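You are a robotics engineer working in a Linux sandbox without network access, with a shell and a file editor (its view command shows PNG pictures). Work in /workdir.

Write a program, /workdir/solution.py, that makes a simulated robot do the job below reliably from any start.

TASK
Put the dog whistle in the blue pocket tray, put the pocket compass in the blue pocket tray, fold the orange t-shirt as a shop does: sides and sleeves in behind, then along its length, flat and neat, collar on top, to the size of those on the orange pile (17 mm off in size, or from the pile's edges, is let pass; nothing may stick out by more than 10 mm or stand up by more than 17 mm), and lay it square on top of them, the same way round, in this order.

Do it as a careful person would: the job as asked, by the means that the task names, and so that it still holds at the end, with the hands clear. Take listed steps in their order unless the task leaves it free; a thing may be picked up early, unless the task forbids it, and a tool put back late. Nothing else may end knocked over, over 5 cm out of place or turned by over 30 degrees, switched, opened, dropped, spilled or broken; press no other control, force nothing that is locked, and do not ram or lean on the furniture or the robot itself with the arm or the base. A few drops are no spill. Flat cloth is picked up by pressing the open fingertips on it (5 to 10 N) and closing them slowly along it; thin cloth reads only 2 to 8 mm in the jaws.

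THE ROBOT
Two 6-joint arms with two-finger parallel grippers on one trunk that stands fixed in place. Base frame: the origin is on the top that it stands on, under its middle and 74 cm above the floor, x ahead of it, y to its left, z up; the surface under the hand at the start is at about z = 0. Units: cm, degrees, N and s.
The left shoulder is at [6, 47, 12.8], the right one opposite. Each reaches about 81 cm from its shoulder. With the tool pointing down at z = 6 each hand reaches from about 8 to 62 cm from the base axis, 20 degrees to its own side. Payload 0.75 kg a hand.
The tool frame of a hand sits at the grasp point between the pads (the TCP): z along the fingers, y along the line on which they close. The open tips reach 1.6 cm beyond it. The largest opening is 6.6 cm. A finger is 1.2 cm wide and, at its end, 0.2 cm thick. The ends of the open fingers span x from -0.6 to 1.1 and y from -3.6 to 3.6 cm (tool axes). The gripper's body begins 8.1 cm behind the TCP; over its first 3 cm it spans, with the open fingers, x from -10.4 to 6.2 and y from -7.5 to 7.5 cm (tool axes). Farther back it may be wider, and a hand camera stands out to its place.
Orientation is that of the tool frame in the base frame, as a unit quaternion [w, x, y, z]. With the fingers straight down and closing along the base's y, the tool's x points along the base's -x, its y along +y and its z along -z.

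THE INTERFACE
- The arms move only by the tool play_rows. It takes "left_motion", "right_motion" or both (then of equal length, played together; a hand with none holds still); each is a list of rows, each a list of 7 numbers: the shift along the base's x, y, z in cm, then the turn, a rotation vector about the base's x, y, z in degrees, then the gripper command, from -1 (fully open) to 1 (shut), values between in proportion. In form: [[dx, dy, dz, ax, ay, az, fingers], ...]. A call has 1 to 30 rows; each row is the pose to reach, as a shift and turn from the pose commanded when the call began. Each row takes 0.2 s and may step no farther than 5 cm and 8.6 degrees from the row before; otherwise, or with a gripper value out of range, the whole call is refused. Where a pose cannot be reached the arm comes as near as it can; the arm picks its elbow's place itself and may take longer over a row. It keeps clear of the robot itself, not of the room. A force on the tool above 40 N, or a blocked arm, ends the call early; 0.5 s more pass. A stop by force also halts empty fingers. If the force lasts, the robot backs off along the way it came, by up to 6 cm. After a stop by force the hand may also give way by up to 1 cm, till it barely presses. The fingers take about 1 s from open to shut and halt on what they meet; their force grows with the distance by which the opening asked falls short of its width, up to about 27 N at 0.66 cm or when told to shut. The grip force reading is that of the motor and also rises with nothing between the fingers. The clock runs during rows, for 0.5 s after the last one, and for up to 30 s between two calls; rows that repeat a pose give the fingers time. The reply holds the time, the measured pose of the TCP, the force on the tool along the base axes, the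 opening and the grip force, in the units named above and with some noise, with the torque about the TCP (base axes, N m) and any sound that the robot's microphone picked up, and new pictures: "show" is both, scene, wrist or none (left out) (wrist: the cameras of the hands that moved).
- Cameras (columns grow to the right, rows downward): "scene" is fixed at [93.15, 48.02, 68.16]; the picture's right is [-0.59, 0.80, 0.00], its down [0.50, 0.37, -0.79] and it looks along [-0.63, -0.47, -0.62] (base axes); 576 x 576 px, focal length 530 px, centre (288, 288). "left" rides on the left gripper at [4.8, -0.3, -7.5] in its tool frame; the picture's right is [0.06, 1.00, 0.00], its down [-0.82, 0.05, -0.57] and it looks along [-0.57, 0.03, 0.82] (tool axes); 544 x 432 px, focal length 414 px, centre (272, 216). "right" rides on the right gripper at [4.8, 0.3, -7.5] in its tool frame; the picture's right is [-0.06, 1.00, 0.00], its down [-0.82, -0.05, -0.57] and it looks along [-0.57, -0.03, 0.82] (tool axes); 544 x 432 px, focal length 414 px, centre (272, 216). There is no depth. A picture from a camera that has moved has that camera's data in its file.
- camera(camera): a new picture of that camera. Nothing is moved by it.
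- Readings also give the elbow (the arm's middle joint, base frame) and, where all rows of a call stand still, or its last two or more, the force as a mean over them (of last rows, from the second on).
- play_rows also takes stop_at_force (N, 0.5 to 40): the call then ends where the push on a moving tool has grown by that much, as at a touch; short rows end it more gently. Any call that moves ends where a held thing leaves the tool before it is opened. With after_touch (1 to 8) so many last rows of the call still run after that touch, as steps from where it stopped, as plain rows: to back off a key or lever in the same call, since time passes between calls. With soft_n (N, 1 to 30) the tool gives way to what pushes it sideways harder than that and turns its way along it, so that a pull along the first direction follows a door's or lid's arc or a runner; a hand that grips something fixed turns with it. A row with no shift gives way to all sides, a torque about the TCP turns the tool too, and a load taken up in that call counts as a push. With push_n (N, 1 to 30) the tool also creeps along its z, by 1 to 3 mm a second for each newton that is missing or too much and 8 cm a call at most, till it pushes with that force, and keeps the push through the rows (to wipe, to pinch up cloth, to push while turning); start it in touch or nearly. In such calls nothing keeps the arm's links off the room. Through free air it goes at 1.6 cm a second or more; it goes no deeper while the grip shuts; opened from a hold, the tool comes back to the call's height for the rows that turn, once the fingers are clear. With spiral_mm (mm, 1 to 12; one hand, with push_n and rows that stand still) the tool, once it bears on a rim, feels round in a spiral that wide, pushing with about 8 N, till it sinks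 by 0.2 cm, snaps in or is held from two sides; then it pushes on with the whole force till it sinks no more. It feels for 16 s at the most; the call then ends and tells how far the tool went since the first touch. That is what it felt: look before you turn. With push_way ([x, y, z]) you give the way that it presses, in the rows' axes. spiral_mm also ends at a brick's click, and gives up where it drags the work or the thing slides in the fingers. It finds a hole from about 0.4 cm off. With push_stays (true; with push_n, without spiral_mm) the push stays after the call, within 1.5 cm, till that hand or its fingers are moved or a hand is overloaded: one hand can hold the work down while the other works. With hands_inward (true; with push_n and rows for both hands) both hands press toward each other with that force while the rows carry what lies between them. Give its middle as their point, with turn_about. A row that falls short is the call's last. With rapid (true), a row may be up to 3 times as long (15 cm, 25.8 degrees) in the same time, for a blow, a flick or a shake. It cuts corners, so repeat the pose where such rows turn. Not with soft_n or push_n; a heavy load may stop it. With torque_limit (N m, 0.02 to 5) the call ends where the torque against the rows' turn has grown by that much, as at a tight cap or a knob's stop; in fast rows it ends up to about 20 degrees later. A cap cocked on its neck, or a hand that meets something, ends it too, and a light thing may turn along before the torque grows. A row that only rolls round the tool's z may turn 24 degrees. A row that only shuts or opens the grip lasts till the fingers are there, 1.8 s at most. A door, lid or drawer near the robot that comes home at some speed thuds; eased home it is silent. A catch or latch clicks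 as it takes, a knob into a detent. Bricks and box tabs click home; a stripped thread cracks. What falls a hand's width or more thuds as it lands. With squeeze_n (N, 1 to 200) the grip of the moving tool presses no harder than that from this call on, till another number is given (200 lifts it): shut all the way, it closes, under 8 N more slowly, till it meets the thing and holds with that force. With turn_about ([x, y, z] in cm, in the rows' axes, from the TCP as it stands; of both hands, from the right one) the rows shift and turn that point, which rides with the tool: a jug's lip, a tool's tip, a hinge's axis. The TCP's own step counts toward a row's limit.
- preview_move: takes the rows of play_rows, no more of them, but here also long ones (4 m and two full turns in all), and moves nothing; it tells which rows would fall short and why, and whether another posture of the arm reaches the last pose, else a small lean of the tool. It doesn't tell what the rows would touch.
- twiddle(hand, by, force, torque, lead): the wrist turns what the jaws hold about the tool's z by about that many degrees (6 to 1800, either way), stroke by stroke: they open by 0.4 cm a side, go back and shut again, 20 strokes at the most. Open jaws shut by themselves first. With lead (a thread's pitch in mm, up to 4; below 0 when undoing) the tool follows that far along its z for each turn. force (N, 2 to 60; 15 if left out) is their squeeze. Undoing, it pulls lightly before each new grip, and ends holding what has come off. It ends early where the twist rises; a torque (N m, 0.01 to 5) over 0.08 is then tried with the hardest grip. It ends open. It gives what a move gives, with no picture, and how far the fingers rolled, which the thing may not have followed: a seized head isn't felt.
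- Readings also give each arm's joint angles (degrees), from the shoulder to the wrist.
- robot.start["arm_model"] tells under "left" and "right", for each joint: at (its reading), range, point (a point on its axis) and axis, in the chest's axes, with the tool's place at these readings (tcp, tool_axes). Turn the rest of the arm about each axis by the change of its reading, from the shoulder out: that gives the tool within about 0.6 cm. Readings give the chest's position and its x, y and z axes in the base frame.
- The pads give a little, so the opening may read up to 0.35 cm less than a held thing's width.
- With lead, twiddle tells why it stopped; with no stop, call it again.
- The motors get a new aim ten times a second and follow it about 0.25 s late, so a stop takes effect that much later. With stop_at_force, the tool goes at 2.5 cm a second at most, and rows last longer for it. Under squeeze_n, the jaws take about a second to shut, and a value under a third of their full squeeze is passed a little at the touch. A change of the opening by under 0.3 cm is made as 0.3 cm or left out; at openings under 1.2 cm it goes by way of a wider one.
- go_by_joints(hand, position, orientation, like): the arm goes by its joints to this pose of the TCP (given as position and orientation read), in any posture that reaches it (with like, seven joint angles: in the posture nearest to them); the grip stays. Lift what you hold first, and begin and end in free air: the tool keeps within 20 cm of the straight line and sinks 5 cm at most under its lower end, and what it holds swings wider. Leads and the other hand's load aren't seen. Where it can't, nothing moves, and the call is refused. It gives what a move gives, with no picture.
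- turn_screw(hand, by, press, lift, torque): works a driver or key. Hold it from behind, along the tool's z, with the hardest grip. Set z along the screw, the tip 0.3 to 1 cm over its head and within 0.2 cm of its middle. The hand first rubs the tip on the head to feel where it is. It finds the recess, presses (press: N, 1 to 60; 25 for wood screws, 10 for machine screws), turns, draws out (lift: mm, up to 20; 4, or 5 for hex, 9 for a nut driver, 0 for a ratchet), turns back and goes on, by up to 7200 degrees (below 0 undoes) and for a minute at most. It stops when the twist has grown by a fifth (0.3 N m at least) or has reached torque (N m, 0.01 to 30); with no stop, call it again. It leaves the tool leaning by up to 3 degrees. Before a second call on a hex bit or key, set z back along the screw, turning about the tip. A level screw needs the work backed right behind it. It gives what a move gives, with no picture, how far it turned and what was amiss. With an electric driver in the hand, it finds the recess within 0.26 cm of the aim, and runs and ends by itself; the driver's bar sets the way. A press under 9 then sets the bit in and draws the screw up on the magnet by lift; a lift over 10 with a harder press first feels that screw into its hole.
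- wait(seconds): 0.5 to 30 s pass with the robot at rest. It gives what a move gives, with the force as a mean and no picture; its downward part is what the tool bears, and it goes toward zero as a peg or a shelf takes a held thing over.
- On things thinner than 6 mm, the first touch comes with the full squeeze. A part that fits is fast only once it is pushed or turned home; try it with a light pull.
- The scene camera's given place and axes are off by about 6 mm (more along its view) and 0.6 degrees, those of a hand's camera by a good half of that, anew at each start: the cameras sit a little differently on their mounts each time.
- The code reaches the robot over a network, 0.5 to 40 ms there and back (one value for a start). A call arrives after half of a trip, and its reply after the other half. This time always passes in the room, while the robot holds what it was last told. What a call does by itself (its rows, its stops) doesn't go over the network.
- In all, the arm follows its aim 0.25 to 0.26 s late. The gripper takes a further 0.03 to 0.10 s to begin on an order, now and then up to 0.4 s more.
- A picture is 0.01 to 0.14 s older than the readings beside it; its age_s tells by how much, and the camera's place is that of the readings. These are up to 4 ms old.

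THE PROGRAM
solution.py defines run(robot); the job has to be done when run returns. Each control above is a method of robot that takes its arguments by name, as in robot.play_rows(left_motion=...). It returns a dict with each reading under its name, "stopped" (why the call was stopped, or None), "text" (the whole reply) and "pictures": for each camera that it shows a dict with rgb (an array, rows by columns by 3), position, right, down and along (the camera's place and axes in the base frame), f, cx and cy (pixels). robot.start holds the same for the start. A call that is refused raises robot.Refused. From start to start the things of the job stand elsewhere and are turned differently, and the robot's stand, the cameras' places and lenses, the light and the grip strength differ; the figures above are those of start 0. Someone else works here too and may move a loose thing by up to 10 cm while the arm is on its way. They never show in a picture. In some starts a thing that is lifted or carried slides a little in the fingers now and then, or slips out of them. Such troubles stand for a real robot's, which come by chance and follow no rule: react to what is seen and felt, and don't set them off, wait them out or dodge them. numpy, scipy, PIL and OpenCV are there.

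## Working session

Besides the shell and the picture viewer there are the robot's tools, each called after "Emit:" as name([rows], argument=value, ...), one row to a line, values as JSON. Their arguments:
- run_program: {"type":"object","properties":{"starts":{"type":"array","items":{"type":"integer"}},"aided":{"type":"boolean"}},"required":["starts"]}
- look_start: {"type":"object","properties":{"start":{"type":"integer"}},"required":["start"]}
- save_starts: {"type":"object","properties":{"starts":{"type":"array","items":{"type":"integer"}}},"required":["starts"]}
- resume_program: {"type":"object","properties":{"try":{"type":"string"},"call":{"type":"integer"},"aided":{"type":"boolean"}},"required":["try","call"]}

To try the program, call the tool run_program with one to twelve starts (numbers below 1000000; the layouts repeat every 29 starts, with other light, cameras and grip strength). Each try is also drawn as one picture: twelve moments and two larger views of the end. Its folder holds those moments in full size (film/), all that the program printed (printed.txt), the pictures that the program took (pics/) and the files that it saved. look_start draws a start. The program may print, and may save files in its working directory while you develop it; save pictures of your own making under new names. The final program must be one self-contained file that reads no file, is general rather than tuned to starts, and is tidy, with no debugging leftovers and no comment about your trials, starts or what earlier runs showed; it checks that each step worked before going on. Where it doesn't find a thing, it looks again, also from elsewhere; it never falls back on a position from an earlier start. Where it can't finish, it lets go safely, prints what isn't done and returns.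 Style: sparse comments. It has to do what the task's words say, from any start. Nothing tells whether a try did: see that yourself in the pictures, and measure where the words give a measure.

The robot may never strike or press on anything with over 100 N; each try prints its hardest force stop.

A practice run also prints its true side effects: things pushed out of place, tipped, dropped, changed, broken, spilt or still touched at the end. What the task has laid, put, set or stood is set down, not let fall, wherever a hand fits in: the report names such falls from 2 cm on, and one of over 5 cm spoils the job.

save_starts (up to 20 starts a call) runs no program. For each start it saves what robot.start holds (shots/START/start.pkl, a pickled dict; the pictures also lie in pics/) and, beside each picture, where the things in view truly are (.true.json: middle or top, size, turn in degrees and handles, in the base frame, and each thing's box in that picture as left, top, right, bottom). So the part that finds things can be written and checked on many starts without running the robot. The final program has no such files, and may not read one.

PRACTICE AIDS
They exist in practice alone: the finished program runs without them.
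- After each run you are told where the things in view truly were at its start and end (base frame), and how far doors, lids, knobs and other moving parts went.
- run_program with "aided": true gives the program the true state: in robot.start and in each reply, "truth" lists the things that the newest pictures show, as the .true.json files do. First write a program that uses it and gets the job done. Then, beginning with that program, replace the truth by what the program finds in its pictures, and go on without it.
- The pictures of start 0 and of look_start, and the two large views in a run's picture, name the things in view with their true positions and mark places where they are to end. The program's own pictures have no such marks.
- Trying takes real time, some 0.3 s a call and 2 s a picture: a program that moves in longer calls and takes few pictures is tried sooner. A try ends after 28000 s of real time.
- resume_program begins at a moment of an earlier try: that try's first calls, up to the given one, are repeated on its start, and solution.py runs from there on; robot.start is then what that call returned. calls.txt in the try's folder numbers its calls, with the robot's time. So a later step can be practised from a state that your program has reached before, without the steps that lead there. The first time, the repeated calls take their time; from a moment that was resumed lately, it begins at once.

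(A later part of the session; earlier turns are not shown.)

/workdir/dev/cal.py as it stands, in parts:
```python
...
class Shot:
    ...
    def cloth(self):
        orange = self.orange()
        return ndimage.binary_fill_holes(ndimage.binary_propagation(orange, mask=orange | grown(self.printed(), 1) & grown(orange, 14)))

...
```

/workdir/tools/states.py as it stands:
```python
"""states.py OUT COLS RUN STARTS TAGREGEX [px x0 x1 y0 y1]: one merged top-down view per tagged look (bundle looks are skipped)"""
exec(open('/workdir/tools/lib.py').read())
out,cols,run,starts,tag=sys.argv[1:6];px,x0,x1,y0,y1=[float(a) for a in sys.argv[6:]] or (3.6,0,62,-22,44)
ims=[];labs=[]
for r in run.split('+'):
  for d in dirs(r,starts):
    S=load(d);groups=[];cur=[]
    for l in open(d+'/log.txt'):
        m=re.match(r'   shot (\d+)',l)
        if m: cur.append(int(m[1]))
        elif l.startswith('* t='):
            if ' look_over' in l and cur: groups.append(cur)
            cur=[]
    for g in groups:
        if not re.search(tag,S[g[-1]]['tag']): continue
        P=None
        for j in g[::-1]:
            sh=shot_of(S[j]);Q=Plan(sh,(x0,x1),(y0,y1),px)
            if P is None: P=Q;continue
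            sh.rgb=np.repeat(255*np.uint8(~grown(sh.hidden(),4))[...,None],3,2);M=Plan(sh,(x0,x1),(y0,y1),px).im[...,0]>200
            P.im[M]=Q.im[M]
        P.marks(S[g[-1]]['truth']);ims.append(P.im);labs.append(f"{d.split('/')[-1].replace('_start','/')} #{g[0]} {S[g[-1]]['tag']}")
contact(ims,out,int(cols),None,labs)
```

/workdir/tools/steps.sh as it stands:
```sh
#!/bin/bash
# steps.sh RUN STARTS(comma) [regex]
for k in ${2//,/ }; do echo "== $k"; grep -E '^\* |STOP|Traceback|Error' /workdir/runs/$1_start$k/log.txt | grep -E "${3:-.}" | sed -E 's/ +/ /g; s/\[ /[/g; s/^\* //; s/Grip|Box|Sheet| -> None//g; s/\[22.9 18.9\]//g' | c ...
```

View /workdir/view/a.png

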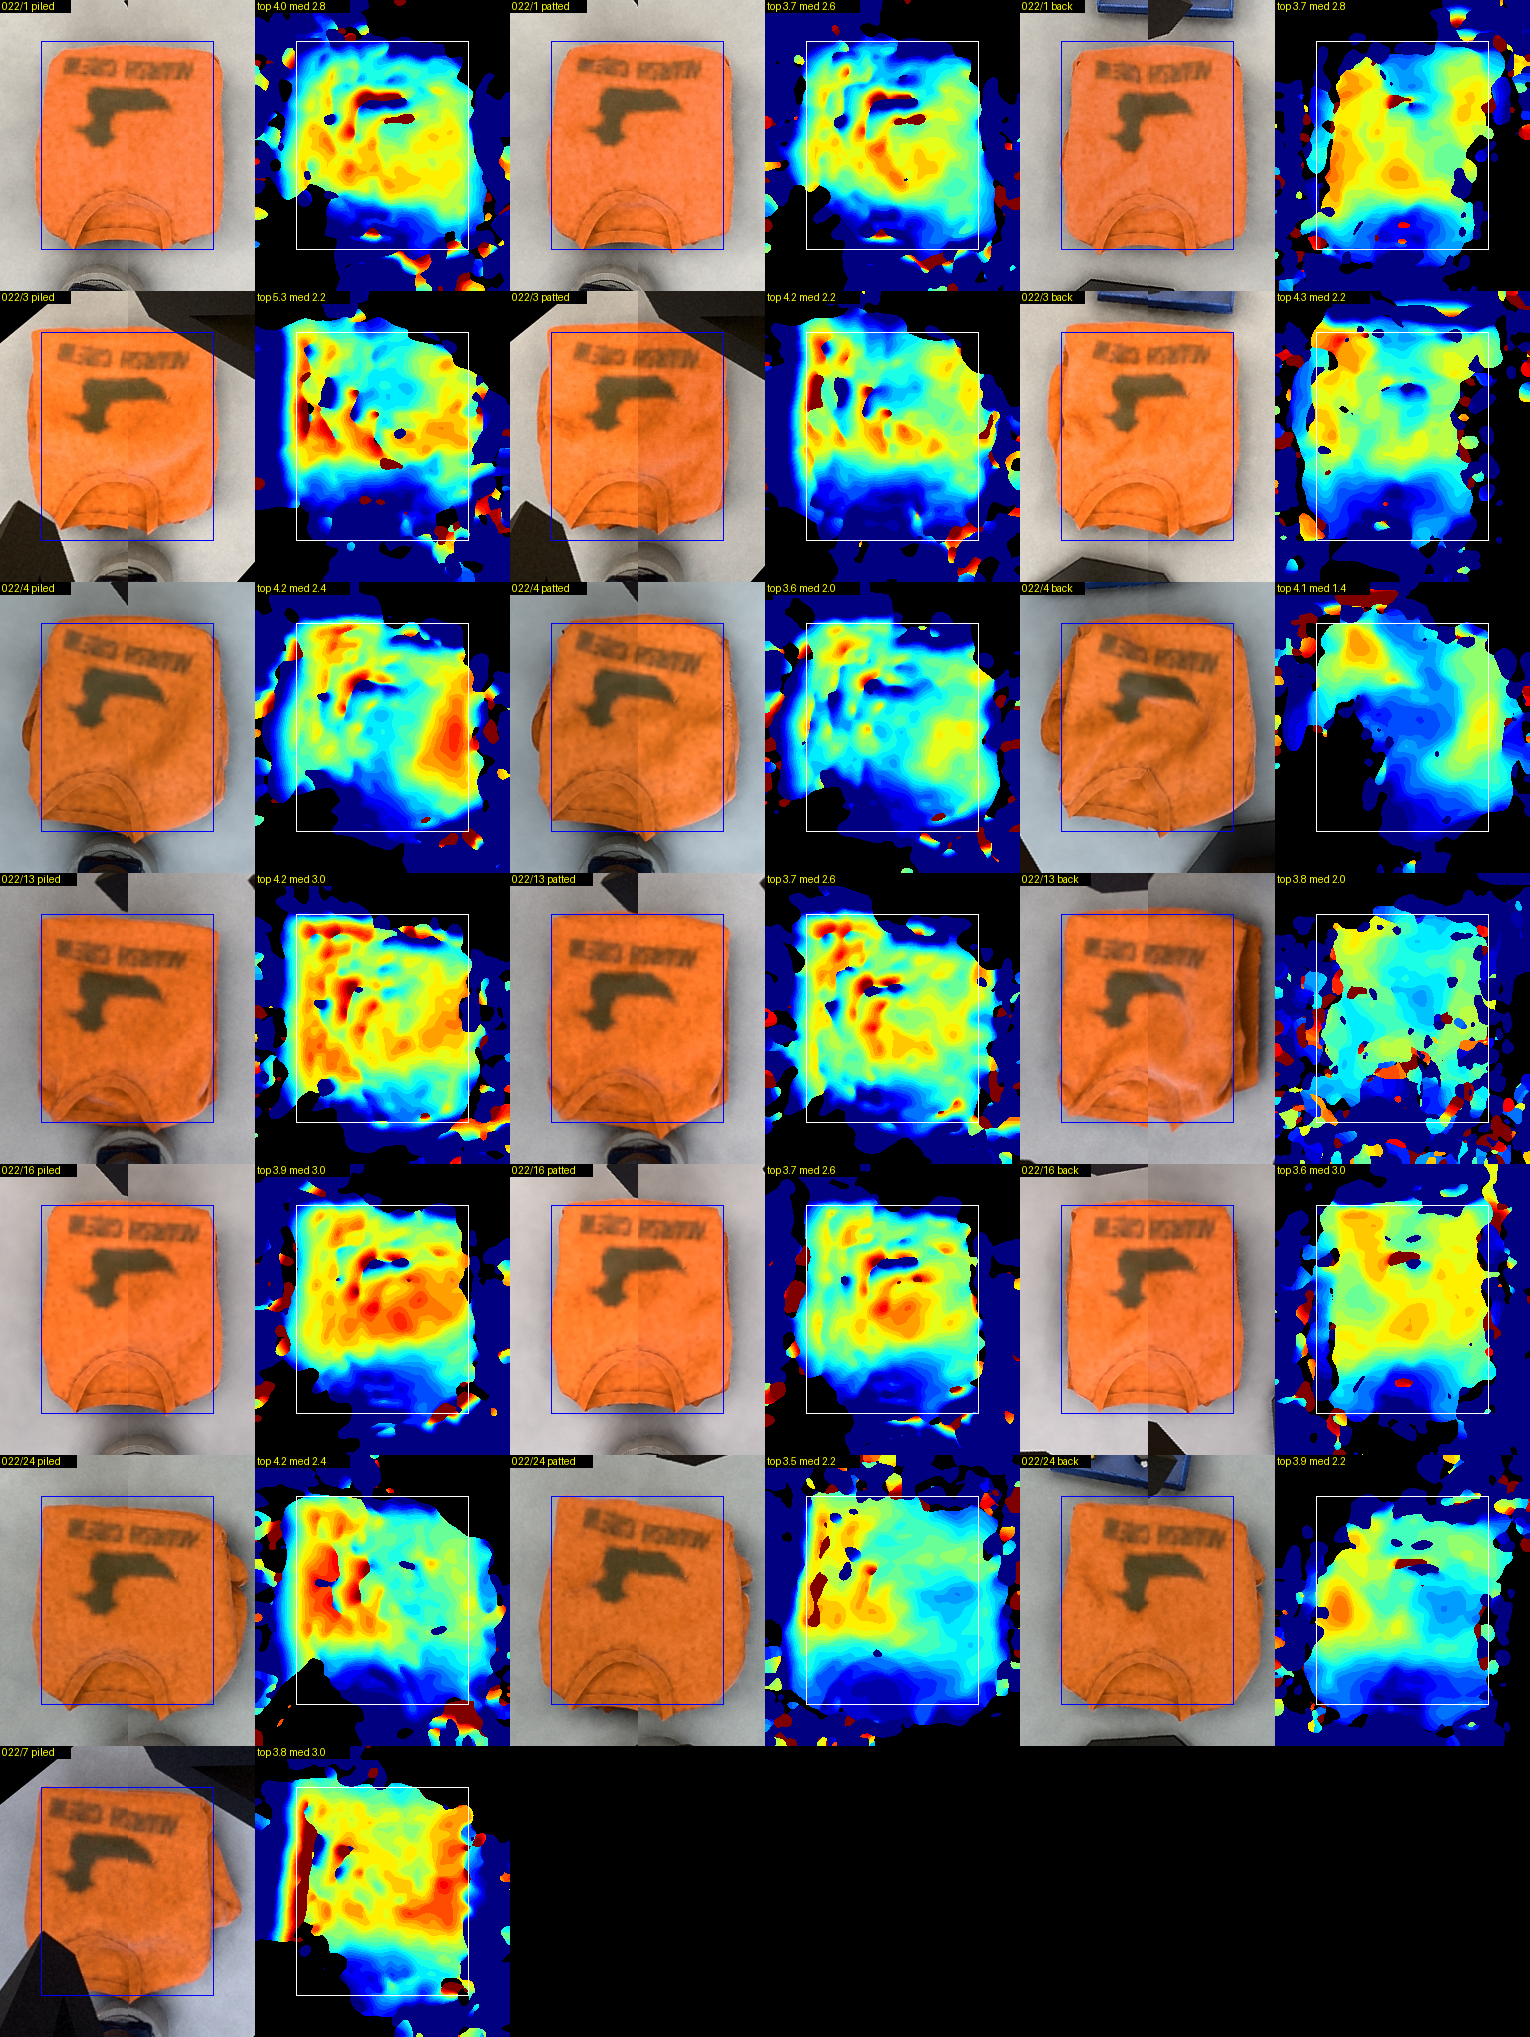

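```bash
cd /workdir
OMP_NUM_THREADS=1 python tools/states.py view/a.png 8 022 1,3,4,24,7,16,28,13 'hem1$|right|left|length' 3.9 8 60 -24 28; tools/steps.sh 022 1,3,4,24,7,28 'right_edge|as_half' | paste -sd' ' | sed 's/== /\n/g; s/t=[0-9.]* //g; s/(area [0-9]* ink [0-9]*)//g' | cut -c1-260
```

```text
1 right_edge  Lie([55.8 2.4] 181) -> (-8.9 -8.3) as_half  -> Lie([55.8 2.4] 181) right_edge  Lie([55.8 2.4] 181) -> (-8.9 -8.3) 
3 right_edge  Lie([55.6 1.8] 180) -> (-8.8 -7.8) as_half  -> Lie([55.6 1.8] 180) right_edge  Lie([55.6 1.8] 180) -> (-8.8 -7.8) 
4 right_edge  Lie([55. 0.] 179) -> (-9.0 -7.7) as_half  -> Lie([55. 0.] 179) right_edge  Lie([55. 0.] 179) -> (-9.0 -7.7) 
24 right_edge  Lie([55.8 2.9] 182) -> (-8.6 -8.7) as_half  -> Lie([55.8 2.9] 182) right_edge  Lie([55.8 2.9] 182) -> (-8.6 -8.7) 
7 right_edge  Lie([54.9 2.6] 182) -> (-8.9 -8.5) as_half  -> Lie([54.9 2.6] 182) right_edge  Lie([54.9 2.6] 182) -> (-8.9 -8.5) 
28 right_edge  Lie([56.9 4.7] 186) -> (-8.6 -8.2) as_half  -> Lie([56.9 4.7] 186) right_edge  Lie([56.9 4.7] 186) -> (-8.6 -8.2)
```

View /workdir/view/a.png

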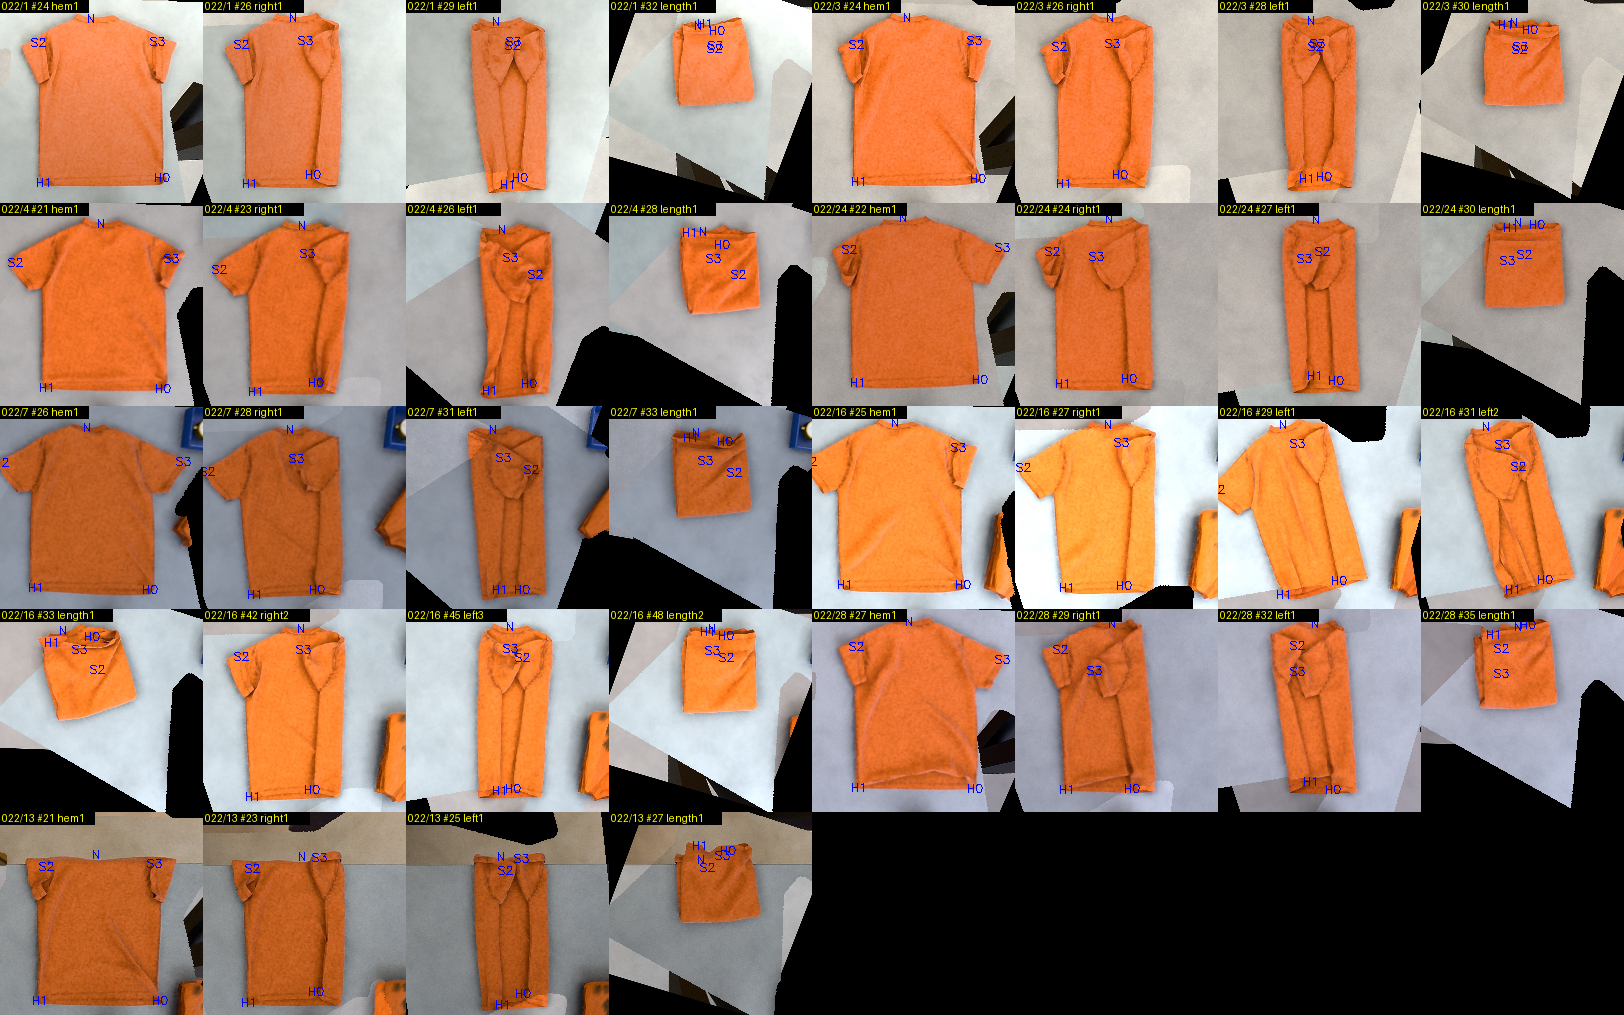

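```bash
cd /workdir; wc -l dev/*.py; cat tools/build.sh
```

```text
  126 dev/arms.py
  162 dev/cal.py
  191 dev/cloth.py
  217 dev/core.py
  139 dev/dev.py
   44 dev/exp.py
  185 dev/flat.py
  164 dev/fold.py
   62 dev/job.py
  134 dev/pile.py
   91 dev/see.py
  143 dev/shirt.py
  213 dev/things.py
 1871 total
#!/bin/bash
cd /workdir; cat $(for f in "$@"; do echo dev/$f.py; done) > solution.py; python3 -c "import ast;ast.parse(open('solution.py').read())"; date
```

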